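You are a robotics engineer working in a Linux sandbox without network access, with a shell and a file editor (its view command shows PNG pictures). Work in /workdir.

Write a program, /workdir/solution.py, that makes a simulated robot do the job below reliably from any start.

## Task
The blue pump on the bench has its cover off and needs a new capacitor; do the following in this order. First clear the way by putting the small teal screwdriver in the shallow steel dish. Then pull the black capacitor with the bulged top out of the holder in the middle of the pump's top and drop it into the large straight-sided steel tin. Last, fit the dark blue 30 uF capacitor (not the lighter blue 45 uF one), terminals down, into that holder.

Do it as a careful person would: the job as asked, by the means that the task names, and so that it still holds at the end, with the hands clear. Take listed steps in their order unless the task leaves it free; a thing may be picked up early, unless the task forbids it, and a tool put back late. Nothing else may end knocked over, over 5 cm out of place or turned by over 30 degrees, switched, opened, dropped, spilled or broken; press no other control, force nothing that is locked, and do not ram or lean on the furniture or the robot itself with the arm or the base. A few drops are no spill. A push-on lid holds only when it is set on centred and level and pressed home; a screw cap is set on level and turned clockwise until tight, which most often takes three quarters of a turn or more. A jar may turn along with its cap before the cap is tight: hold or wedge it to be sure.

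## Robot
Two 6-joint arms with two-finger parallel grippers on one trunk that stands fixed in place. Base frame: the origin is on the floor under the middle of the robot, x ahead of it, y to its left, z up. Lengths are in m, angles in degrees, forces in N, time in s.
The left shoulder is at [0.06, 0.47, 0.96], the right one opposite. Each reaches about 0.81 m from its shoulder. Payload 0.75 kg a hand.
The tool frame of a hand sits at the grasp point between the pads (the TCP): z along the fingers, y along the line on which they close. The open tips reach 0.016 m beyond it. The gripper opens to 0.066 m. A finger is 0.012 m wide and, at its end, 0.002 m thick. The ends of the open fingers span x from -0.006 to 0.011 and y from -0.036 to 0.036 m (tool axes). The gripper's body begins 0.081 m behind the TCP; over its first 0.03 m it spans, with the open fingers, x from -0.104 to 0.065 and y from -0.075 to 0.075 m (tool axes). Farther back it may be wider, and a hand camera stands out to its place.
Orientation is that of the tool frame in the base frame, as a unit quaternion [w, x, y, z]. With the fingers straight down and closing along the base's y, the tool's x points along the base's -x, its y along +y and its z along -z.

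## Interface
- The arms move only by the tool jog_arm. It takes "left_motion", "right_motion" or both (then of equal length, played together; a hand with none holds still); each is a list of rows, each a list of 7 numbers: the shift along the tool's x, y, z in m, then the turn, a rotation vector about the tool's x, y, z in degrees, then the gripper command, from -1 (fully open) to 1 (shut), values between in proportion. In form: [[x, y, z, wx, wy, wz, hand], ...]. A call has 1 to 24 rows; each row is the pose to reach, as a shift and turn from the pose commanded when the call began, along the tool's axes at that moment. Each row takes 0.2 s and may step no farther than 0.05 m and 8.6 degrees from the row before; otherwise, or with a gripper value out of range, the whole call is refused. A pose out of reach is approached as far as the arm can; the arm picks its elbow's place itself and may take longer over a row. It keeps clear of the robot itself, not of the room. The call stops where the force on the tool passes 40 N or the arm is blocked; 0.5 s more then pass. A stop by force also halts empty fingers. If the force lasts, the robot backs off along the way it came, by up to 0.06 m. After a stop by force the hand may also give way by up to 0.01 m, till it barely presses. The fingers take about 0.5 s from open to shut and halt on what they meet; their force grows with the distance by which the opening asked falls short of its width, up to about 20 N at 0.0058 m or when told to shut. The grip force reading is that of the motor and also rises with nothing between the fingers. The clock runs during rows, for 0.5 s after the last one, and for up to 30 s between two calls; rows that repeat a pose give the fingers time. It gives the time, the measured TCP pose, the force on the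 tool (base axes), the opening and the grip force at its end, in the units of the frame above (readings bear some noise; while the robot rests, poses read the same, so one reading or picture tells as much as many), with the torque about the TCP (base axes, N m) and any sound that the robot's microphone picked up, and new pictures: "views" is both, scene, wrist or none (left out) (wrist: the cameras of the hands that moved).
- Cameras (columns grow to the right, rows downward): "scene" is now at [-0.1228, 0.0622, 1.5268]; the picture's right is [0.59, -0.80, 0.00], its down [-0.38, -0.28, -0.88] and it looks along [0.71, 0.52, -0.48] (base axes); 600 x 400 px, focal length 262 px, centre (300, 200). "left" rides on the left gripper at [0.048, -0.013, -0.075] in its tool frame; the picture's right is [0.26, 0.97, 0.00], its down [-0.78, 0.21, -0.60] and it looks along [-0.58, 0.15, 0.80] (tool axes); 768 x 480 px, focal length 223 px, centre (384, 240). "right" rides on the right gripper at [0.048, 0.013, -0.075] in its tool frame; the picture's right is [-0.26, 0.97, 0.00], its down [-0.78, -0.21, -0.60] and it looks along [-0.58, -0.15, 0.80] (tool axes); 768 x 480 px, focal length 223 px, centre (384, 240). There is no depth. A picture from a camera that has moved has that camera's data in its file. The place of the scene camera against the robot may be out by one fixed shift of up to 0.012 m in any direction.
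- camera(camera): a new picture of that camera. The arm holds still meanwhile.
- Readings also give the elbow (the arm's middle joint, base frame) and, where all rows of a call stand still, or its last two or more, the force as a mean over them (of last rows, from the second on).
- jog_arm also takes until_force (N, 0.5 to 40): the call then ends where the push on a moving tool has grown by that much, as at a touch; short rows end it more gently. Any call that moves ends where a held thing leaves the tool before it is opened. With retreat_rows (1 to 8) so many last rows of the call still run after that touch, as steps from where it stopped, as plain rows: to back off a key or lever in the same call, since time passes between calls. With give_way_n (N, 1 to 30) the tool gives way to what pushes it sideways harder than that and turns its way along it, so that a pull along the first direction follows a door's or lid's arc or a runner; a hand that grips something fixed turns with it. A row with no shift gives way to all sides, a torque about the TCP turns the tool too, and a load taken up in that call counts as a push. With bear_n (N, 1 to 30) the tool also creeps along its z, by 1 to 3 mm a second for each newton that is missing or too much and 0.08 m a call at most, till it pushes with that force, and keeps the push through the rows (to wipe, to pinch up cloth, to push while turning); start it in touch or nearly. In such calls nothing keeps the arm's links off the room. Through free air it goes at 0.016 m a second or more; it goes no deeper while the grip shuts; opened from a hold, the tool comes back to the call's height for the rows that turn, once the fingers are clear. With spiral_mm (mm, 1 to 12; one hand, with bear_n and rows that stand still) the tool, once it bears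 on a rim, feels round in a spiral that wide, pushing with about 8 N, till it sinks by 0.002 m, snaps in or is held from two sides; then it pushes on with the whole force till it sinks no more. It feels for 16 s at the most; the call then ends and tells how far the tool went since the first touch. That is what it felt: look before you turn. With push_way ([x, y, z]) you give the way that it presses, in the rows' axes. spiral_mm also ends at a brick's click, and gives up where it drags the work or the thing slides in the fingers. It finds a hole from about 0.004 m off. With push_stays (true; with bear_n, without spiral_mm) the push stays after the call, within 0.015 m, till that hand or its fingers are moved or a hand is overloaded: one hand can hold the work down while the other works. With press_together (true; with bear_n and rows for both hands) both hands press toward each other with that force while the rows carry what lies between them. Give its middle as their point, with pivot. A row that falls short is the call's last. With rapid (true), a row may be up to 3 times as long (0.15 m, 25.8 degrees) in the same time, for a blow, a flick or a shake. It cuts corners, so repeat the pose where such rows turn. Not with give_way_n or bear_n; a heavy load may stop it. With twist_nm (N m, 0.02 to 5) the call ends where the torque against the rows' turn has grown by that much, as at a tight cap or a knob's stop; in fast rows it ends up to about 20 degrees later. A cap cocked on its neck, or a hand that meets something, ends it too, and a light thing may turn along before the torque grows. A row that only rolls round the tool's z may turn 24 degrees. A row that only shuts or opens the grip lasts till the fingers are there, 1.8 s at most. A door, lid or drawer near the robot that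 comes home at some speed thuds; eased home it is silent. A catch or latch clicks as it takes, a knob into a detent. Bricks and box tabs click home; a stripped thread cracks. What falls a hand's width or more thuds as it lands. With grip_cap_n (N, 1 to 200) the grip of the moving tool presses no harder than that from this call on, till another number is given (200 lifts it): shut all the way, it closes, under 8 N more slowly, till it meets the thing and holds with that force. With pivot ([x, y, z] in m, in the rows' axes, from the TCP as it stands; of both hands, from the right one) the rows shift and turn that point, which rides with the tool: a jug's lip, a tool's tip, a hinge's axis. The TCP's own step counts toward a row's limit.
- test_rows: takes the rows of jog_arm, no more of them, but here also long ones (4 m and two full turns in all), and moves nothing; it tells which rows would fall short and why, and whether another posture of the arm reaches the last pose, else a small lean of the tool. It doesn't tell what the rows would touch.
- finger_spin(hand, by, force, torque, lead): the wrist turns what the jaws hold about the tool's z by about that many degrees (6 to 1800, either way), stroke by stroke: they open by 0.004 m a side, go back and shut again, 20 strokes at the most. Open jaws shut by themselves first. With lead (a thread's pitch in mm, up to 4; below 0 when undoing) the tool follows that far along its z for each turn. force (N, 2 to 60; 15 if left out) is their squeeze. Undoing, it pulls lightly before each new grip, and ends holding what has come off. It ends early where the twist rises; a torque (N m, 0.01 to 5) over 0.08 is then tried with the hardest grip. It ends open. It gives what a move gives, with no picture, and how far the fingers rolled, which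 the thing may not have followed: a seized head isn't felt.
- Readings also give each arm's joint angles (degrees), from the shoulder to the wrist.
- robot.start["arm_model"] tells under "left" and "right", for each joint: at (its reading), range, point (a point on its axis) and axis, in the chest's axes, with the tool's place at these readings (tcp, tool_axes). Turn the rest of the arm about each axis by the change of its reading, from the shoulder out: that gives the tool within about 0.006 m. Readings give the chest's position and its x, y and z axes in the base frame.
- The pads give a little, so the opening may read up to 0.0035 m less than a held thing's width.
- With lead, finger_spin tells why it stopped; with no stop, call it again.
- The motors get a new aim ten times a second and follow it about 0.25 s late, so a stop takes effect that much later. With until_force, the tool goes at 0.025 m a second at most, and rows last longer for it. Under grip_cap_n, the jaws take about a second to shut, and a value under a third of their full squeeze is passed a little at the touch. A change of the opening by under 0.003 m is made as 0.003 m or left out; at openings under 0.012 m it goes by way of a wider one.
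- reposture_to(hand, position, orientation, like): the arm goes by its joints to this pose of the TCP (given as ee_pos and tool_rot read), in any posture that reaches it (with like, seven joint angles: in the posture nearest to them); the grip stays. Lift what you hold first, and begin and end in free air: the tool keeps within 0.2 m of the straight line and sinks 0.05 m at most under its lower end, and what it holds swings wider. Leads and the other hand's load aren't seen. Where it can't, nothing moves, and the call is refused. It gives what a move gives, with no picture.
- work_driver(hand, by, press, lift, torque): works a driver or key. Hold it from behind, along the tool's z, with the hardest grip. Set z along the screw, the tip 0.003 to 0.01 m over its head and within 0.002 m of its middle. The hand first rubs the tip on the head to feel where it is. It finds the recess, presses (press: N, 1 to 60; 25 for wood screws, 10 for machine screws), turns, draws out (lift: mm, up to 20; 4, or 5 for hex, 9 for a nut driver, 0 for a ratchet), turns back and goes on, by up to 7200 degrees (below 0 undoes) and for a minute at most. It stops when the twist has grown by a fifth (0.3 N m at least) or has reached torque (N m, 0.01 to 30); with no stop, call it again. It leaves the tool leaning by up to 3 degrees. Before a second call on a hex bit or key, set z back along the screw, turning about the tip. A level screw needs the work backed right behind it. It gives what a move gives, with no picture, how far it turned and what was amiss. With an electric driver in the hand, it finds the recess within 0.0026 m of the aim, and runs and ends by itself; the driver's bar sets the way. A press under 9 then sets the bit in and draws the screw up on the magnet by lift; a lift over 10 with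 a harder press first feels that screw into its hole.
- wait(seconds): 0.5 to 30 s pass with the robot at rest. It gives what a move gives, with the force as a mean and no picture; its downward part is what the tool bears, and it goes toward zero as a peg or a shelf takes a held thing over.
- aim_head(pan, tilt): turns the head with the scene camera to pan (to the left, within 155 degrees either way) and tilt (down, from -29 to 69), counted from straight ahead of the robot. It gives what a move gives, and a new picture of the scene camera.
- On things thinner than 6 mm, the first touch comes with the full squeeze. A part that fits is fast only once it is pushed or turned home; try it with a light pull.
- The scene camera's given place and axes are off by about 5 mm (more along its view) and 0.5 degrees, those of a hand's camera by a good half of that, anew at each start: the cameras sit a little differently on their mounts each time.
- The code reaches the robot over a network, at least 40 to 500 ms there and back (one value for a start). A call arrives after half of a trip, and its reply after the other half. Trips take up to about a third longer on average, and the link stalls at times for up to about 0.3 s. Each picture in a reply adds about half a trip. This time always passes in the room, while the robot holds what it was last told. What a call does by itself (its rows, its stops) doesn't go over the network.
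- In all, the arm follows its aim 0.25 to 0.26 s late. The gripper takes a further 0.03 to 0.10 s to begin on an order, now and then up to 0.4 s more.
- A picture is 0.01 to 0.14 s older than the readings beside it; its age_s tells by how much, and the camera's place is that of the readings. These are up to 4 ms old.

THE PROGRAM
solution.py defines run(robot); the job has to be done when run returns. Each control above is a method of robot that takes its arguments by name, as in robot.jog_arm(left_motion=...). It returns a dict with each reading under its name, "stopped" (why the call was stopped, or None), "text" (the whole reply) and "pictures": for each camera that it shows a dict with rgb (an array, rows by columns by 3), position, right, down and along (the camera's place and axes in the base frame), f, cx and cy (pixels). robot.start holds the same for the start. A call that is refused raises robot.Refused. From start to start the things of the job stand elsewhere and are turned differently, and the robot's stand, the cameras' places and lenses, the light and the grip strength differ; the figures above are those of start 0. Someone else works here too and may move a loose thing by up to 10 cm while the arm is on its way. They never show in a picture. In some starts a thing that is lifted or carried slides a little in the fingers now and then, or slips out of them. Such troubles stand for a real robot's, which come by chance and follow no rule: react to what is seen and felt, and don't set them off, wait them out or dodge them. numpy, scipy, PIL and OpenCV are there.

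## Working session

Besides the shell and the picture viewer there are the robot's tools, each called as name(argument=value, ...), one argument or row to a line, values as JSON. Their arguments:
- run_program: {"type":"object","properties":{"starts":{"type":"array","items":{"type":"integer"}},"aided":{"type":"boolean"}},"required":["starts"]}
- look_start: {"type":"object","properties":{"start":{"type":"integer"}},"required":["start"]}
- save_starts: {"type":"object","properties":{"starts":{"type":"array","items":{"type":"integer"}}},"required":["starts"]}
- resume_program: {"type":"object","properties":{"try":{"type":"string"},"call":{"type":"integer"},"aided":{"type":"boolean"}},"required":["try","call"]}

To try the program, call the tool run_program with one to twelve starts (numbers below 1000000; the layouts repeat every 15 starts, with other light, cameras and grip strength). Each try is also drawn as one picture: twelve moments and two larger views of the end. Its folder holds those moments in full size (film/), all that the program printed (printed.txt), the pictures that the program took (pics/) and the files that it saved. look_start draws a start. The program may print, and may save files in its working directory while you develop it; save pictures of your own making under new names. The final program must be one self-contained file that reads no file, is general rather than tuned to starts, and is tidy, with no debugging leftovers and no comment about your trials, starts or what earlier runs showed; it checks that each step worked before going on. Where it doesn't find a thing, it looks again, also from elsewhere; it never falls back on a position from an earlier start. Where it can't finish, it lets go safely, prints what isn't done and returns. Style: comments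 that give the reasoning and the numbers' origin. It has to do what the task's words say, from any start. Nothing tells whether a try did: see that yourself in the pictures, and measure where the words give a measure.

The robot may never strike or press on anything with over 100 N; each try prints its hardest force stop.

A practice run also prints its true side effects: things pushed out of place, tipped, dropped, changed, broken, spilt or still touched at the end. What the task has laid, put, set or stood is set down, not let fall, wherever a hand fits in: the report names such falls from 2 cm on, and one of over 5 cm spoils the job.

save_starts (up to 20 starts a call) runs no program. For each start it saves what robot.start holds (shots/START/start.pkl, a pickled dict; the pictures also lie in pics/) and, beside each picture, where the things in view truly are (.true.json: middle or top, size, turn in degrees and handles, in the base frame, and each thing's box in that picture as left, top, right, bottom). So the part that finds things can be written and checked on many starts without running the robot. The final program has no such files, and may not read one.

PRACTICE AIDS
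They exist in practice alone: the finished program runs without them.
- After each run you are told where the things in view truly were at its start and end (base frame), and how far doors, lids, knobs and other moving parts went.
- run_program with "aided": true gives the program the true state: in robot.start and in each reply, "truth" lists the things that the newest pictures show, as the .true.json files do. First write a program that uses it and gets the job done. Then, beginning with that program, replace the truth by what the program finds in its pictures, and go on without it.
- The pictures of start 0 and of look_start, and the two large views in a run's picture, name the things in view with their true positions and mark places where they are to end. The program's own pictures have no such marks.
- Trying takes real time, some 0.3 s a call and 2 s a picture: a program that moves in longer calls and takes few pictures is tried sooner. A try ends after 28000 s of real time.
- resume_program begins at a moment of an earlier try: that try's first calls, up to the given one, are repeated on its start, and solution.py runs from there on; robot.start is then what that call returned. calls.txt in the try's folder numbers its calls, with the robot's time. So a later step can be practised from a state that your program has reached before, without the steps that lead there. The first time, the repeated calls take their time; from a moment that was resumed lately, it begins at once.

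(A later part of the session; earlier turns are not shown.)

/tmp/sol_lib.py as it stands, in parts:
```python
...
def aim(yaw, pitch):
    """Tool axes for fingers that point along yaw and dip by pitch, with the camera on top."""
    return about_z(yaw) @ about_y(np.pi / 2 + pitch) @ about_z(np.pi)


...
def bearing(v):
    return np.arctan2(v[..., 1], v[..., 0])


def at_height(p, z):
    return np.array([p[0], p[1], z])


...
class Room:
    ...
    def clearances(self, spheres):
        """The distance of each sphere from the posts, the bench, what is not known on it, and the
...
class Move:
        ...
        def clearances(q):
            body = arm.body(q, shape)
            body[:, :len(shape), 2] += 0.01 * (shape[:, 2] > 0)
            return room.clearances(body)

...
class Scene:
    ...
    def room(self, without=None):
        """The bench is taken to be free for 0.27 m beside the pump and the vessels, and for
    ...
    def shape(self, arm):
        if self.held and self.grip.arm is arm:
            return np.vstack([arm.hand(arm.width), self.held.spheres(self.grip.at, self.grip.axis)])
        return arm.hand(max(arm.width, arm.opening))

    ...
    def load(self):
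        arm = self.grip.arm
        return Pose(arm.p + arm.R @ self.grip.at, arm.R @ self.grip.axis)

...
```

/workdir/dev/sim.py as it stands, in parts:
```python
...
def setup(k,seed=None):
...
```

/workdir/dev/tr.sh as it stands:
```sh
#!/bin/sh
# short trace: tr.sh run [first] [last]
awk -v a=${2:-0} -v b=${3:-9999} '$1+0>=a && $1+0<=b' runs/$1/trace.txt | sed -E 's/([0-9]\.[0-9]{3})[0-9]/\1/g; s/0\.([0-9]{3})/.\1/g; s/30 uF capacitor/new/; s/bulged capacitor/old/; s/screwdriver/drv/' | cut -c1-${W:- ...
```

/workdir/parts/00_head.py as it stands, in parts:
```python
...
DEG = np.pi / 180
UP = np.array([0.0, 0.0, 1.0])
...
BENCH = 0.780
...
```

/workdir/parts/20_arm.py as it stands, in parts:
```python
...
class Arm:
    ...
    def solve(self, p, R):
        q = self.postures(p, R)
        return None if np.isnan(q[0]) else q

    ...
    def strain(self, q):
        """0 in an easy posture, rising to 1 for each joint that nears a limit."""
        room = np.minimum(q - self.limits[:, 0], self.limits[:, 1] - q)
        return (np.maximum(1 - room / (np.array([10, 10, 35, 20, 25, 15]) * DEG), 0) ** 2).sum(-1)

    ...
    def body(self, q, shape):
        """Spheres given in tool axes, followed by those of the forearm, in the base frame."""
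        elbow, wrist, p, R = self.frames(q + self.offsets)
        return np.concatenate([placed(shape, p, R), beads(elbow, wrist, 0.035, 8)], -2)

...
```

run_program(
  starts=[6,7,10,13],
  aided=true,
)

```text
start 6: the program ran to its end; ended at 230 s after 94 calls; force stops 0; side effects: none; picture: runs/025_start6/film.png
truly, at the start (base frame, m): small screwdriver middle [0.525, 0.171, 1.1], turned 180.0 degrees; nut dish middle [0.459, 0.029, 0.801], turned -93.0 degrees; bulged capacitor middle [0.57, 0.22, 1.094], turned 130.0 degrees; scrap tin middle [0.419, -0.146, 0.825], turned 70.0 degrees; new dark blue thirty microfarad capacitor middle [0.608, 0.075, 0.822], turned -82.0 degrees; vice jaw middle [0.47, -0.555, 0.85], slid to 0.0 (shut 0.0, open 0.08); vice screw bar middle [0.47, -0.63, 0.826], turned to -0.0 degrees (shut 0.0, open 200.0); blue pump cord middle [0.619, 0.4, 0.897]; blue submersible pump middle [0.572, 0.259, 0.947], turned 90.0 degrees
truly, at the end (base frame, m): small screwdriver middle [0.459, 0.023, 0.801], turned 155.0 degrees; nut dish middle [0.459, 0.029, 0.801], turned -93.0 degrees; bulged capacitor middle [0.583, 0.057, 0.8], turned 14.0 degrees; scrap tin middle [0.419, -0.146, 0.825], turned 70.0 degrees; new dark blue thirty microfarad capacitor middle [0.619, 0.075, 0.822], turned -86.0 degrees; blue pump capacitor holder top [0.57, 0.22, 1.049], turned 90.0 degrees; blue pump plug middle [0.506, 0.6, 0.95], turned 90.0 degrees; vice jaw middle [0.47, -0.555, 0.85], slid to 0.0 (shut 0.0, open 0.08); blue pump cord middle [0.619, 0.4, 0.897]; blue submersible pump middle [0.572, 0.259, 0.947], turned 90.0 degrees; vice screw bar middle [0.47, -0.63, 0.826], turned to -0.0 degrees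 (shut 0.0, open 200.0)
truly, parts that move: vice jaw slides from 0 (shut) to 80 (open) mm: 0 at the start, 0 to 0 on the way, 0 at the end; vice screw bar turns from 0 (shut) to 200 (open) degrees: -0 at the start, -0 to -0 on the way, -0 at the end; blue pump impeller turns from 0 (shut) to 360 (open) degrees: 0 at the start, 0 to 0 on the way, -0 at the end
FAULTS [(1, 0.349), (2, 0.176)]
Trying again, as the left arm was stopped: FAULT.
Trying again, as the search did not find the bulged capacitor.
Trying again, as the search did not find the bulged capacitor.
Trying again, as the search did not find the bulged capacitor.
Not done: drop the bulged capacitor into the tin; fit the 30 uF capacitor.

start 7: the program ran to its end; ended at 407 s after 193 calls; force stops 0; side effects: none; picture: runs/025_start7/film.png
truly, at the start (base frame, m): small screwdriver middle [0.392, 0.705, 1.1], turned -135.0 degrees; nut dish middle [0.428, 0.541, 0.801], turned 135.0 degrees; bulged capacitor middle [0.389, 0.771, 1.094], turned 175.0 degrees; scrap tin middle [0.604, 0.417, 0.825], turned -47.0 degrees; new dark blue thirty microfarad capacitor middle [0.576, 0.675, 0.822], turned -158.0 degrees; blue submersible pump middle [0.363, 0.8, 0.947], turned 135.0 degrees
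truly, at the end (base frame, m): small screwdriver middle [0.425, 0.539, 0.801], turned -79.0 degrees; nut dish middle [0.428, 0.541, 0.801], turned 135.0 degrees; bulged capacitor middle [0.629, 0.414, 0.832], turned 156.0 degrees; scrap tin middle [0.607, 0.417, 0.825], turned -47.0 degrees; new dark blue thirty microfarad capacitor middle [0.39, 0.77, 1.091], turned 118.0 degrees; blue submersible pump middle [0.363, 0.8, 0.947], turned 135.0 degrees
truly, parts that move: blue pump impeller turns from 0 (shut) to 360 (open) degrees: 0 at the start, 0 to 0 on the way, 0 at the end; inner race of the new bearing turns from 0 (shut) to 360 (open) degrees: -0 at the start, -0 to -0 on the way, -0 at the end; vice jaw slides from 0 (shut) to 80 (open) mm: 0 at the start, 0 to 0 on the way, 0 at the end; vice screw bar turns from 0 (shut) to 200 (open) degrees: -0 at the start, -0 to -0 on the way, -0 at the end
FAULTS [(1, 0.232), (2, 0.072)]
Trying again, as the left arm was stopped: FAULT.
Trying again, as the left arm was stopped: FAULT.
Trying again, as the 30 uF capacitor has moved.
All three steps are done.

start 10: the program ran to its end; ended at 488 s after 204 calls; force stops 0; side effects: none; picture: runs/025_start10/film.png
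truly, at the start (base frame, m): small screwdriver middle [0.463, 0.775, 1.1], turned -135.0 degrees; nut dish middle [0.522, 0.632, 0.801], turned -49.0 degrees; bulged capacitor middle [0.46, 0.841, 1.094], turned 175.0 degrees; scrap tin middle [0.647, 0.5, 0.825], turned -162.0 degrees; new dark blue thirty microfarad capacitor middle [0.712, 0.759, 0.822], turned -161.0 degrees; blue submersible pump middle [0.433, 0.87, 0.947], turned 135.0 degrees; blue pump cord middle [0.367, 1.003, 0.897]
truly, at the end (base frame, m): small screwdriver middle [0.52, 0.635, 0.801], turned -127.0 degrees; nut dish middle [0.522, 0.632, 0.801], turned -49.0 degrees; bulged capacitor middle [0.547, 0.773, 0.8], turned 121.0 degrees; scrap tin middle [0.647, 0.5, 0.825], turned -162.0 degrees; new dark blue thirty microfarad capacitor middle [0.778, 0.591, 0.803], turned -118.0 degrees; blue pump capacitor holder top [0.46, 0.841, 1.049], turned 135.0 degrees
truly, parts that move: blue pump impeller turns from 0 (shut) to 360 (open) degrees: 0 at the start, 0 to 0 on the way, 0 at the end; inner race of the new bearing turns from 0 (shut) to 360 (open) degrees: -0 at the start, -0 to -0 on the way, -0 at the end
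FAULTS [(1, 0.327), (2, 0.381)]
Trying again, as the left arm was stopped: FAULT.
Trying again, as the left arm was stopped: FAULT.
Trying again, as no way is found to move the 30 uF capacitor.
Trying again, as no way is found to move the 30 uF capacitor.
Trying again, as the search did not find the 30 uF capacitor.
Trying again, as no way is found to move the 30 uF capacitor.
Trying again, as no way is found to move the 30 uF capacitor.
Trying again, as the search did not find the 30 uF capacitor.
Trying again, as no way is found to move the 30 uF capacitor.
Trying again, as no way is found to move the 30 uF capacitor.
Trying again, as the search did not find the 30 uF capacitor.
Not done: fit the 30 uF capacitor.

start 13: the program ran to its end; ended at 285 s after 145 calls; force stops 0; side effects: new cap was dropped, not set down; picture: runs/025_start13/film.png
truly, at the start (base frame, m): nut dish middle [0.449, 0.627, 0.801], turned -125.0 degrees; scrap tin middle [0.587, 0.503, 0.825], turned -107.0 degrees; new dark blue thirty microfarad capacitor middle [0.649, 0.692, 0.822], turned -93.0 degrees
truly, at the end (base frame, m): small screwdriver middle [0.408, 0.636, 0.801], turned -104.0 degrees; nut dish middle [0.448, 0.627, 0.801], turned -126.0 degrees; bulged capacitor middle [0.448, 0.597, 0.814], turned 79.0 degrees; scrap tin middle [0.587, 0.503, 0.825], turned -107.0 degrees; new dark blue thirty microfarad capacitor middle [0.674, 0.605, 0.803], turned -113.0 degrees; blue pump capacitor holder top [0.389, 0.841, 1.049], turned 135.0 degrees
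truly, parts that move: blue pump impeller turns from 0 (shut) to 360 (open) degrees: 0 at the start, 0 to 0 on the way, 0 at the end
FAULTS [(1, 0.211), (2, 0.328)]
Trying again, as the dish is not where it was.
Trying again, as the left arm was stopped in row 3 (left hand): the held thing left the tool; the commanded pose is now the measured one.
Trying again, as the left arm was stopped: FAULT.
Trying again, as the left arm was stopped: FAULT.
Trying again, as the search did not find the 30 uF capacitor.
Trying again, as the search did not find the 30 uF capacitor.
Trying again, as the search did not find the 30 uF capacitor.
Not done: fit the 30 uF capacitor.
```

```bash
cd /workdir && for r in 6 10 13; do echo == $r; W=150 dev/tr.sh 025_start$r | awk '/FAULT/{f=1} f' | grep -v " deck " | grep -v "(([0-9]" | head -22; done; python3 -c "
import pickle
log=pickle.load(open('runs/025_start6/r_log.pkl','rb')); print([ (i,l[0]) for i,l in enumerate(log) if l[2].get('pictures')][-14:]); print(str(log[60][2].get('truth'))[:900])"
```

```text
== 6
47 trouble the left arm was stopped: FAULT
55 holder old 0.36 [-.004 .001 .048] [.010 -.014 .999]
55 old ()
55 old 0 None
55 tin 0.00 0.00 [.439 -.142 .870]
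55 tin 0.12 0.58 [.499 -.210 .904]
55 in vessel old 0.00
55 old 0 None
60 holder old 0.35 [-.003 .003 .051] [.003 -.015 .999]
60 old 0 None
60 tin 0.00 0.33 [.497 -.219 .880]
60 tin 0.43 0.99 [.415 -.127 .869]
60 in vessel old 0.00
60 old 0 None
65 holder old 0.55 [-.005 .000 -.024] [-.002 .000 1.000]
65 old ()
65 old 0 None
65 tin 0.26 1.00 [.411 -.133 .874]
65 in vessel old 0.00
65 old 0 None
65 trouble the search did not find the old
69 holder old 0.35 [-.004 .001 .049] [.009 -.007 .999]
== 10
48 trouble the left arm was stopped: FAULT
54 holder old 0.42 [-.013 -.010 .003] [.000 .001 1.000]
54 old 0 None
54 tin 0.08 0.00 [.638 .502 .870]
54 tin 0.19 0.00 [.638 .502 .870]
54 old 0 None
59 holder old 0.24 [.001 .004 .039] [.001 -.000 1.000]
59 old ()
59 old 0 None
59 tin 0.02 0.00 [.638 .502 .870]
59 tin 0.11 0.47 [.770 .374 .859]
59 old 0 None
64 holder old 0.34 [-.002 -.004 .052] [-.001 .021 .999]
64 old 0 None
64 tin 0.33 0.96 [.649 .492 .875]
64 in vessel old 0.59
64 plan 1.57 1.35 0.21 left 40.00 0.00  True [.459 .834 1.049] 0.00 18.00
67 new 18 (0.91 [.711 .753 .822] [-.000 .008 1.000])
67 plan 1.36 1.04 0.32 left 44.00 0.00  True [.459 .834 1.049] 0.00 24.00
69 new 16 (0.93 [.712 .753 .820] [.002 .009 1.000])
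71 new 14 (0.92 [.712 .753 .820] [.004 .008 1.000])
81 load 0.76 [-.018 -.002 .024] [.726 -.005 -.687]
== 13
65 trouble the left arm was stopped: FAULT
70 holder old 0.54 [-.003 -.004 -.024] [-.000 -.000 1.000]
70 old 0 None
70 tin 0.40 0.00 [.597 .501 .870]
70 tin 0.40 0.00 [.597 .501 .870]
70 old 0 None
75 holder old 0.40 [-.014 -.005 .000] [-.002 .002 1.000]
75 old 0 None
75 tin 0.03 0.00 [.597 .501 .870]
75 tin 0.06 0.00 [.597 .501 .870]
75 old 0 None
80 holder old 0.33 [-.001 -.004 .052] [.005 .019 .999]
80 old 0 None
80 tin 0.58 1.00 [.584 .511 .873]
80 in vessel old 0.15
80 plan 1.76 1.44 0.32 left 44.00 0.00  True [.381 .848 1.049] 0.00 72.00
86 new 23 (0.98 [.645 .701 .823] [-.011 .004 .999])
86 plan 1.69 1.23 0.46 left 48.00 0.00  True [.381 .848 1.049] 0.00 72.00
89 new 26 (0.98 [.645 .701 .820] [-.003 .004 1.000])
91 new 18 (0.98 [.649 .699 .818] [-.084 .055 .994])
97 load 0.90 [-.020 -.004 .021] [.688 .012 -.725]
97 slid 0.38
[(39, 'camera'), (44, 'camera'), (50, 'aim_head'), (55, 'camera'), (60, 'camera'), (65, 'camera'), (67, 'aim_head'), (69, 'camera'), (74, 'camera'), (79, 'camera'), (81, 'aim_head'), (83, 'camera'), (88, 'camera'), (93, 'camera')]
[{'name': 'small screwdriver', 'centre': [0.459, 0.023, 0.801], 'size': [0.089, 0.014, 0.014], 'yaw': 155.0, 'tilt': 13, 'foot_top_z': [0.793, 0.809]}, {'name': 'nut dish', 'centre': [0.459, 0.029, 0.801], 'size': [0.15, 0.146, 0.042], 'yaw': -93.0, 'tilt': 0, 'foot_top_z': [0.78, 0.822]}, {'name': 'bulged capacitor', 'centre': [0.583, 0.057, 0.8], 'size': [0.041, 0.041, 0.09], 'yaw': 14.0, 'tilt': 90, 'foot_top_z': [0.771, 0.83]}, {'name': 'scrap tin', 'centre': [0.419, -0.146, 0.825], 'size': [0.12, 0.12, 0.09], 'yaw': 70.0, 'tilt': 0, 'foot_top_z': [0.78, 0.87]}, {'name': 'new dark blue thirty microfarad capacitor',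 'centre': [0.619, 0.075, 0.822], 'size': [0.04, 0.04, 0.085], 'yaw': -86.0, 'tilt': 0, 'foot_top_z': [0.78, 0.865]}, {'name': 'blue pump capacitor holder', 'top': [0.57, 0.22, 1.049], 'size': [0.044, 0.044], 'yaw': 90.0}, {'name': 'blue submersible pump', 'centre': [0.572,
```

```bash
cd /workdir && python3 -m dev.t42 025_start10:64 025_start13:80 025_start6:55; cat > /tmp/t.py <<'EOF'
from dev.sim import *
job,r=setup(6); room=job.room()
t=at_height(job.deck-.2*room.side-.05*room.back,BENCH); arm=job.arms[0]
for far in (.2,.26,.38):
  for pitch in (30,46,60,75,90):
    R=aim(bearing(t-arm.shoulder),pitch*DEG); p=t-far*R[:,2]+.08*UP; q=arm.solve(p,R)
    print(far,pitch,q is not None and (q/DEG,arm.strain(q),room.clearances(arm.body(q,job.shape(arm))).min()))
print(arm.limits/DEG)
EOF
PYTHONPATH=. python3 /tmp/t.py
```

```text
Traceback (most recent call last):
  File "/tmp/t.py", line 1, in <module>
    from dev.sim import *
  File "/workdir/dev/sim.py", line 3, in <module>
    from dev.lib import *
  File "/workdir/dev/lib.py", line 7, in <module>
    from sol_lib import *
  File "/tmp/sol_lib.py", line 13, in <module>
    import cv2
ModuleNotFoundError: No module named 'cv2'
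```

```bash
cd /workdir && echo $PYTHONPATH; cp /tmp/t.py dev/t44.py; python3 -m dev.t44; python3 -m dev.t42 025_start10:64 025_start13:80 025_start6:55
```

```text
0.2 30 False
0.2 46 False
0.2 60 False
0.2 75 False
0.2 90 False
0.26 30 False
0.26 46 False
0.26 60 False
0.26 75 False
0.26 90 False
0.38 30 False
0.38 46 False
0.38 60 False
0.38 75 False
0.38 90 False
[[-172.    172.  ]
 [-101.     67.  ]
 [  23.31  175.  ]
 [-172.    172.  ]
 [  10.    123.  ]
 [-172.    172.  ]]
```

View /workdir/pics/m.png

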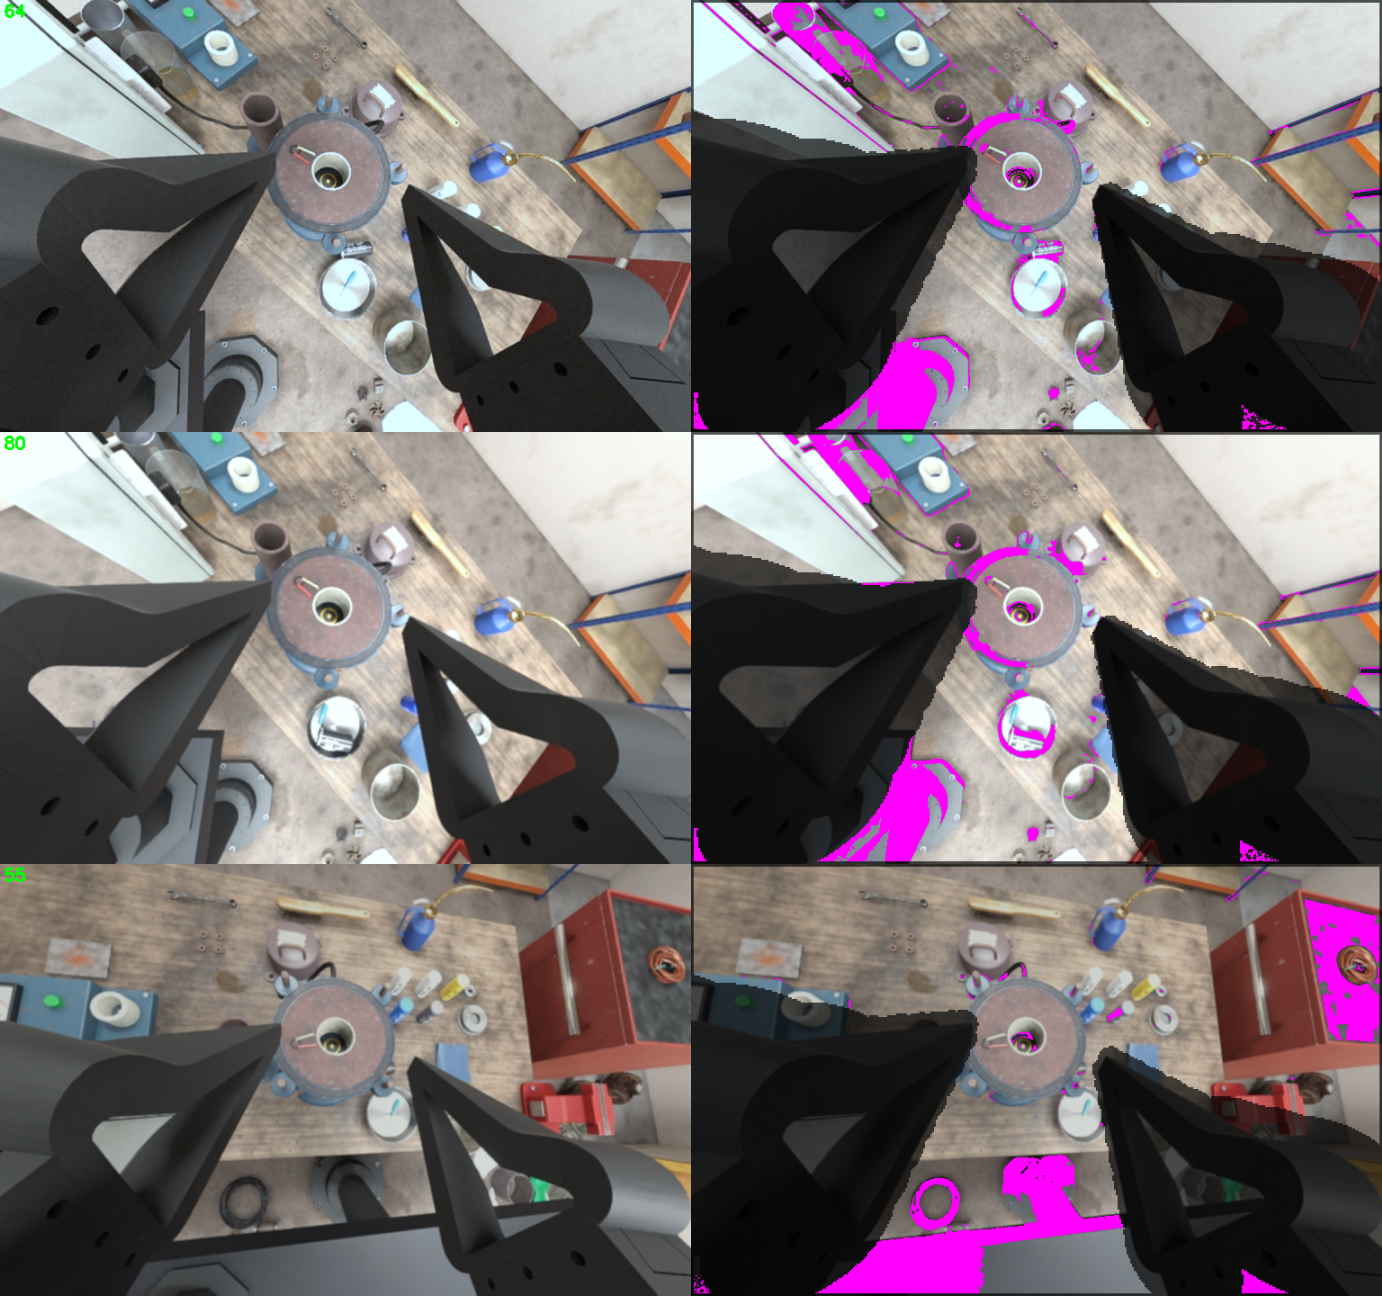

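```bash
cd /workdir && wc -l parts/*.py && cat parts/00_head.py parts/10_geom.py parts/20_arm.py
```

```text
   37 parts/00_head.py
   68 parts/10_geom.py
  242 parts/20_arm.py
  120 parts/30_plan.py
  155 parts/40_view.py
  301 parts/50_find.py
  134 parts/60_moves.py
  656 parts/70_job.py
 1713 total
"""Clear the top of the blue pump, and swap its bulged capacitor for the 30 uF one.

The head camera finds the pump, the dish, the tin and the new capacitor roughly. As the hands lie
millimetres and degrees from where they are read, every grasp and every delivery is then measured
again in the picture of the hand that does it. Lengths are in metres and angles in radians.
"""
from contextlib import suppress
from copy import copy
from dataclasses import dataclass, field
from functools import cache
from itertools import product

import cv2
import numpy as np
from scipy.ndimage import map_coordinates, uniform_filter1d
from scipy.sparse.csgraph import dijkstra
from scipy.spatial.transform import Rotation

DEG = np.pi / 180
UP = np.array([0.0, 0.0, 1.0])

# Sizes of the things, and heights above the floor as they stand on the bench. They were measured
# by fitting circles to close pictures. No place or heading is assumed.
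BENCH = 0.780
# The deck is the pump's brown top. A dark flange runs round it, a white ring round its holder.
DECK, DECK_R, FLANGE_R = 1.093, 0.0653, 0.0775
RING_R, HOLDER_DEPTH = 0.0231, 0.044
STUD_XY, STUD_R, STUD_RISE, LUG_R = 0.060, 0.004, 0.022, 0.016
PIPE_AT, PIPE_R, PIPE_TOP = 0.125, 0.026, 1.045
# Where the red lead lies on the deck, counted from the pump's back.
LEAD_AT = 115 * DEG
DISH_R, DISH_TOP, DISH_FLOOR_R, DISH_FLOOR = 0.075, 0.822, 0.0625, 0.792
TIN_R, TIN_TOP, TIN_FLOOR = 0.060, 0.870, 0.785
# Radii, and heights from the middle. A capacitor's sleeve begins 6.5 mm above the ends of its terminals.
HANDLE = ((0.0068, -0.0245), (0.0068, 0.0245))
SLEEVE = ((0.020, -0.0347), (0.020, 0.0412), (0.0175, 0.0437))
BULGED = ((0.020, -0.034), (0.020, 0.039), (0.018, 0.0435), (0.013, 0.047), (0.007, 0.049))


# ---------------------------------------------------------------- geometry

def unit(v):
    return v / np.linalg.norm(v, axis=-1, keepdims=True)


def turn(rotvec):
    return Rotation.from_rotvec(rotvec).as_matrix()


def turn_of(matrix):
    return Rotation.from_matrix(matrix).as_rotvec()


def about(angle, i, j):
    """The rotation that turns axis i toward axis j; one for each of the angles."""
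    R = np.zeros(np.shape(angle) + (3, 3)) + np.eye(3)
    R[..., i, i] = R[..., j, j] = np.cos(angle)
    R[..., j, i], R[..., i, j] = np.sin(angle), -np.sin(angle)
    return R


def about_y(angle):
    return about(angle, 2, 0)


def about_z(angle):
    return about(angle, 0, 1)


def aim(yaw, pitch):
    """Tool axes for fingers that point along yaw and dip by pitch, with the camera on top."""
    return about_z(yaw) @ about_y(np.pi / 2 + pitch) @ about_z(np.pi)


def tilt_to(axis, start=UP):
    """The shortest rotation that takes `start` to `axis`."""
    normal = np.cross(start, axis)
    return turn(normal / max(np.linalg.norm(normal), 1e-9) * np.arctan2(np.linalg.norm(normal), start @ axis))


def level(angle):
    return np.stack([np.cos(angle), np.sin(angle), np.zeros_like(angle)], -1)


def bearing(v):
    return np.arctan2(v[..., 1], v[..., 0])


def at_height(p, z):
    return np.array([p[0], p[1], z])


def beads(a, b, radius, count):
    """Spheres (x, y, z, r) strung from a to b."""
    return np.insert(np.linspace(a, b, count, axis=-2), 3, radius, -1)


def placed(spheres, p, R):
    """Spheres given in the frame (p, R), in the base frame."""
    return np.insert(p[..., None, :] + spheres[:, :3] @ R.swapaxes(-1, -2), 3, spheres[:, 3], -1)


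def apart(a, b):
    """Distance as seen from above."""
    return np.linalg.norm((a - b)[..., :2], axis=-1)


# ---------------------------------------------------------------- the arms

FULL_OPENING = 0.066


class Trouble(Exception):
    """A step did not go as planned; the job looks again and decides anew. A `grave` one, a
    collision or a whole search in vain, is only put up with twice."""

    def __init__(self, what, grave=False):
        super().__init__(what)
        self.grave = grave


class Arm:
    """Kinematics, shape and motion of one arm. A posture q is six joint angles in radians."""

    # Half the width of each joint's friction band: a command that turns round has to cross it
    # before the joint follows. Measured by stepping each joint to and fro, and set a little
    # low, as falling short is mended by the next small step while overshooting is not.
    PLAY = np.array([0.13, 0.92, 0.43, 0.12, 0.20, 0.08]) * DEG
    # How far each joint may truly stand from its reading, as fitted to pictures from many postures.
    OFFSETS = np.array([0.5, 0.5, 1.0, 3.0, 1.5, 2.5]) * DEG
    JOINTS = [0, 1, 3, 4, 5, 6]
    # All joints but the last roll at rest: straight ahead, with the hand well above the pump's top.
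    REST = np.array([0, -20, 90, 0, 70]) * DEG

    def __init__(self, robot, side):
        self.robot, self.side = robot, side
        model = robot.start["arm_model"][side]
        points = np.array(model["point"])
        self.shoulder = points[1] + robot.start["chest position"]
        self.upper = np.linalg.norm(points[3] - points[1])
        self.fore = np.linalg.norm(points[5] - points[3])
        self.wrist = np.linalg.norm(model["tcp"] - points[5])
        # The elbow sits 0.06 m ahead of the 0.3 m upper arm's line.
        self.crank = np.arctan2(0.06, 0.3)
        roll = np.sign(model["axis"][0][2])
        self.signs = np.array([roll, 1, 1, roll, 1, roll])
        # Elbow and wrist always keep some bend: straight, they would not follow a planned path.
        self.limits = (np.array(model["range"])[self.JOINTS] + [3, -3]) * DEG
        self.limits[[2, 4], 0] = self.crank + 12 * DEG, 10 * DEG
        # The state of the calibration, and how unsure it is: the joints' offsets, the pump's place.
        self.offsets, self.landmark = np.zeros(6), np.zeros(2)
        self.doubt = np.diag(np.r_[self.OFFSETS, 1, 1] ** 2)
        self.play = np.zeros(6)
        self.opening, self.casts = FULL_OPENING, []
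        self.read(robot.start)

    def read(self, reply):
        w, x, y, z = reply[self.side + "_tool_rot"]
        self.width = reply[self.side + "_gripper_width"]
        self.shut = self.width < 0.0015
        self.q = np.array(reply[self.side + "_joint angles"])[self.JOINTS] * self.signs * DEG
        self.read_p = np.array(reply[self.side + "_ee_pos"])
        self.read_R = Rotation.from_quat([x, y, z, w]).as_matrix()
        # The pose reading is finer than the joint readings, except near a straight wrist.
        finer = self.postures(self.read_p, self.read_R) + self.offsets
        if np.abs(finer - self.q).max() < 2 * DEG:
            self.q = finer
        self.p, self.R = self.pose(self.q)

    def calibrate(self, at, axis, height, noise):
        """A step of a Kalman filter for the joints' offsets. An upright thing at a known height
        was seen `at` a place and with an `axis` in tool axes. `noise` is how far its place may be
        from the pump's, and how unsure its height and its tilt are."""
        def miss(state):
            p, R = self.frames(self.q + state[:6])[2:]
            return np.r_[p + R @ at - [*state[6:], height], (R @ axis)[:2]]

        state = np.r_[self.offsets, self.landmark]
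        slopes = np.array([miss(state + step) - miss(state) for step in 1e-5 * np.eye(8)]).T / 1e-5
        # Play and sag change the offsets a little all the time. Seen 3 cm off, the pump has moved.
        moved = noise[0] < 0.03 < np.linalg.norm(miss(state)[:2])
        self.doubt += np.diag(np.r_[0.07 * self.OFFSETS, moved, moved] ** 2)
        spread = slopes @ self.doubt @ slopes.T + np.diag(np.repeat(noise, (2, 1, 2)) ** 2)
        gain = self.doubt @ slopes.T @ np.linalg.inv(spread)
        self.offsets, self.landmark = np.split(state - gain @ miss(state), [6])
        self.doubt -= gain @ slopes @ self.doubt
        self.p, self.R = self.pose(self.q)

    # -- kinematics

    def frames(self, q):
        """Elbow, wrist, TCP and tool axes, as they would be read."""
        q = np.moveaxis(q, -1, 0)
        base = about_z(q[0])
        elbow = self.shoulder + (base @ about_y(q[1] + self.crank))[..., 2] * self.upper
        fore = base @ about_y(q[1] + q[2])
        wrist = elbow + fore[..., 2] * self.fore
        R = fore @ about_z(q[3]) @ about_y(q[4]) @ about_z(q[5])
        return elbow, wrist, wrist + R[..., 2] * self.wrist, R

    def pose(self, q):
        """TCP and tool axes, as they truly are."""
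        return self.frames(q + self.offsets)[2:]

    def postures(self, p, R):
        """The elbow-up posture for each of the poses; NaN where one is out of reach."""
        w = p - R[..., 2] * self.wrist - self.shoulder
        d = np.clip(np.linalg.norm(w, axis=-1), 0.05, self.upper + self.fore - 1e-6)
        lean = np.arctan2(np.hypot(w[..., 0], w[..., 1]), w[..., 2])
        unequal = self.upper ** 2 - self.fore ** 2
        upper = lean - np.arccos((d * d + unequal) / (2 * self.upper * d)) - self.crank
        fore = lean + np.arccos((d * d - unequal) / (2 * self.fore * d))
        M = about_y(-fore) @ about_z(-bearing(w)) @ R
        q = np.stack([bearing(w), upper, fore - upper, bearing(M[..., 2]),
                      np.arccos(np.clip(M[..., 2, 2], -1, 1)), np.arctan2(M[..., 2, 1], -M[..., 2, 0])], -1)
        q -= self.offsets
        return np.where(((q > self.limits[:, 0]) & (q < self.limits[:, 1])).all(-1, keepdims=True), q, np.nan)

    def solve(self, p, R):
        q = self.postures(p, R)
        return None if np.isnan(q[0]) else q

    def at_rest(self):
        return np.abs(self.q - self.rest())[:3].max() < 6 * DEG

    def rest(self):
        return np.r_[self.REST, self.q[5]]

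    def strain(self, q):
        """0 in an easy posture, rising to 1 for each joint that nears a limit."""
        room = np.minimum(q - self.limits[:, 0], self.limits[:, 1] - q)
        return (np.maximum(1 - room / (np.array([10, 10, 35, 20, 25, 15]) * DEG), 0) ** 2).sum(-1)

    # -- shape

    def fingers(self, opening, count=6):
        """Spheres that cover the fingers, in tool axes (outlines taken from side views of them)."""
        parts = []
        for side in (1, -1):
            for t in np.linspace(0, 1, count):
                r = 0.003 + 0.009 * t
                y, z = side * (opening / 2 + r + 0.005 * t), 0.013 - 0.068 * t
                parts.append(beads([0.007 + 0.006 * t, y, z], [-0.019 * t, y, z], r, 2))
        return np.vstack(parts)

    def blockers(self):
        """The fingers and their knuckles, as far as they block the hand's own camera."""
        knuckles = [beads([x, y * (self.width / 2 + 0.013), z], [x + 0.002, y * (self.width / 2 + 0.033), z - 0.004], 0.009, 3)
                    for y in (1, -1) for x, z in ((0.017, -0.042), (0.018, -0.056))]
        return placed(np.vstack([self.fingers(self.width, 9), *knuckles]) + [0, 0, 0, 0.003], self.p, self.R)

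    def hand(self, opening):
        """The fingers, the camera on top, their rail, the body, and the bracket underneath."""
        cube = 0.014 * self.signs[0]
        return np.vstack([self.fingers(opening, 9),
                          beads([0.053, cube, -0.082], [0.02, cube, -0.086], 0.012, 3),
                          beads([-0.004, -opening / 2 - 0.01, -0.074], [-0.004, opening / 2 + 0.01, -0.074], 0.02, 2),
                          beads([-0.015, -0.058, -0.097], [-0.015, 0.058, -0.097], 0.018, 7),
                          beads([0.007, -0.058, -0.097], [0.007, 0.058, -0.097], 0.018, 7),
                          beads([-0.01, 0, -0.12], [-0.01, 0, -0.19], 0.036, 3),
                          beads([-0.055, 0, -0.128], [-0.082, 0, -0.12], 0.032, 2)])

    def body(self, q, shape):
        """Spheres given in tool axes, followed by those of the forearm, in the base frame."""
        elbow, wrist, p, R = self.frames(q + self.offsets)
        return np.concatenate([placed(shape, p, R), beads(elbow, wrist, 0.035, 8)], -2)

    # -- motion

    def follow(self, path, speed=0.04):
        """Play a path of postures, with at most `speed` metres and 6 degrees a row."""
        knots, goals = [self.q] + list(path), []
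        for a, b in zip(knots, knots[1:]):
            probe = [self.pose(q) for q in np.linspace(a, b, 5)]
            span = max(max(np.linalg.norm(p1 - p0) / speed, np.linalg.norm(turn_of(R1 @ R0.T)) / (6 * DEG))
                       for (p0, R0), (p1, R1) in zip(probe, probe[1:]))
            goals += list(np.linspace(a, b, int(max(4 * span, np.abs(b - a).max() / (9 * DEG))) + 2)[1:])
        for first in range(0, len(goals), 18):
            self.send(goals[first:first + 18])

    def send(self, goals, **options):
        """One call. Each joint's command leads by its friction band in the way that it turns."""
        start = previous = self.q
        p0, R0 = self.frames(start + self.play)[2:]
        grip = float(np.clip(1 - 2 * self.opening / FULL_OPENING, -1, 1))
        play, rows, last = self.play.copy(), [], np.zeros(6)
        for q in goals:
            turning = np.abs(q - previous) > 0.03 * DEG
            play[turning] = (np.sign(q - previous) * self.PLAY)[turning]
            previous = np.where(turning, q, previous)
            p, R = self.frames(q + play)[2:]
            row = np.r_[R0.T @ (p - p0), turn_of(R0.T @ R) / DEG]
            # The interface takes 0.05 m and 8.6 degrees a row.
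            parts = int(max(np.linalg.norm((row - last)[:3]) / 0.049, np.linalg.norm((row - last)[3:]) / 8.3)) + 1
            rows += [[*map(float, step), grip] for step in np.linspace(last, row, parts + 1)[1:]]
            last = row
        try:
            reply = self.robot.jog_arm(**{self.side + "_motion": rows[:24]}, **options)
        except self.robot.Refused as refusal:
            raise Trouble(f"a move was refused: {refusal}") from refusal
        self.read(reply)
        followed = (np.abs(self.q - start) > 0.25 * DEG) & (play * (self.q - start) > 0)
        self.play = np.where(followed, play, np.clip(play + goals[-1] - self.q, -self.PLAY, self.PLAY))
        if reply["stopped"]:
            self.play[:] = 0
            raise Trouble(f"the {self.side} arm was {reply['stopped']}", grave=not self.shut)

    def slide(self, p, R=None, speed=0.012):
        """Take the TCP straight to a pose near by."""
        p0, R0 = self.p, self.R
        swing = np.zeros(3) if R is None else turn_of(R @ R0.T)
        count = int(max(np.linalg.norm(p - p0) / 0.012, np.linalg.norm(swing) / (4 * DEG))) + 1
        path = [self.solve(p0 + s * (p - p0), turn(s * swing) @ R0) for s in np.arange(1, count + 1) / count]
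        if any(q is None for q in path) or np.abs(np.diff([self.q, *path], axis=0)).max() > 40 * DEG:
            raise Trouble("a pose is out of reach")
        self.follow(path, speed)

    def settle(self, p, R, within=0.0015, tries=5):
        """Slide to a pose, and again until the reading is there."""
        for _ in range(tries):
            if np.linalg.norm(self.p - p) < within and np.linalg.norm(turn_of(R @ self.R.T)) < 1.2 * DEG:
                return
            self.slide(p, R)

    def nudge(self, point, axis, goal):
        """Take a point that rides with the tool a few millimetres to `goal`, keeping `axis` about
        upright. A joint with a wide friction band lands badly when it turns round, so the others
        stand in for it: half a millimetre off counts like two degrees of lean."""
        def miss(q):
            p, R = self.pose(q)
            return np.r_[(p + R @ point - goal) / 0.0005, (R @ axis)[:2] / (2 * DEG)]

        slopes = np.array([miss(self.q + step) - miss(self.q) for step in 1e-4 * np.eye(6)]).T / 1e-4
        weights = np.full(6, 1 / (10 * DEG))
        for _ in range(3):
            step = np.linalg.solve(slopes.T @ slopes + np.diag(weights ** 2), -slopes.T @ miss(self.q))
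            weights = np.where(step * self.play < 0.5 * self.PLAY * np.abs(step), (self.PLAY / (0.45 * DEG)) ** 3 / DEG, weights)
        step = np.where(np.abs(step) > 0.15 * self.PLAY, step, 0)
        self.send([self.q + step / 2, self.q + step])

    def press(self, seconds, force):
        """Creep straight down until the hand bears on something with that force."""
        self.send([self.q] * int(seconds / 0.2), bear_n=force, push_way=[float(v) for v in -UP @ self.read_R])

    def grip(self, opening):
        self.opening = opening
        self.send([self.q] * 4)
```

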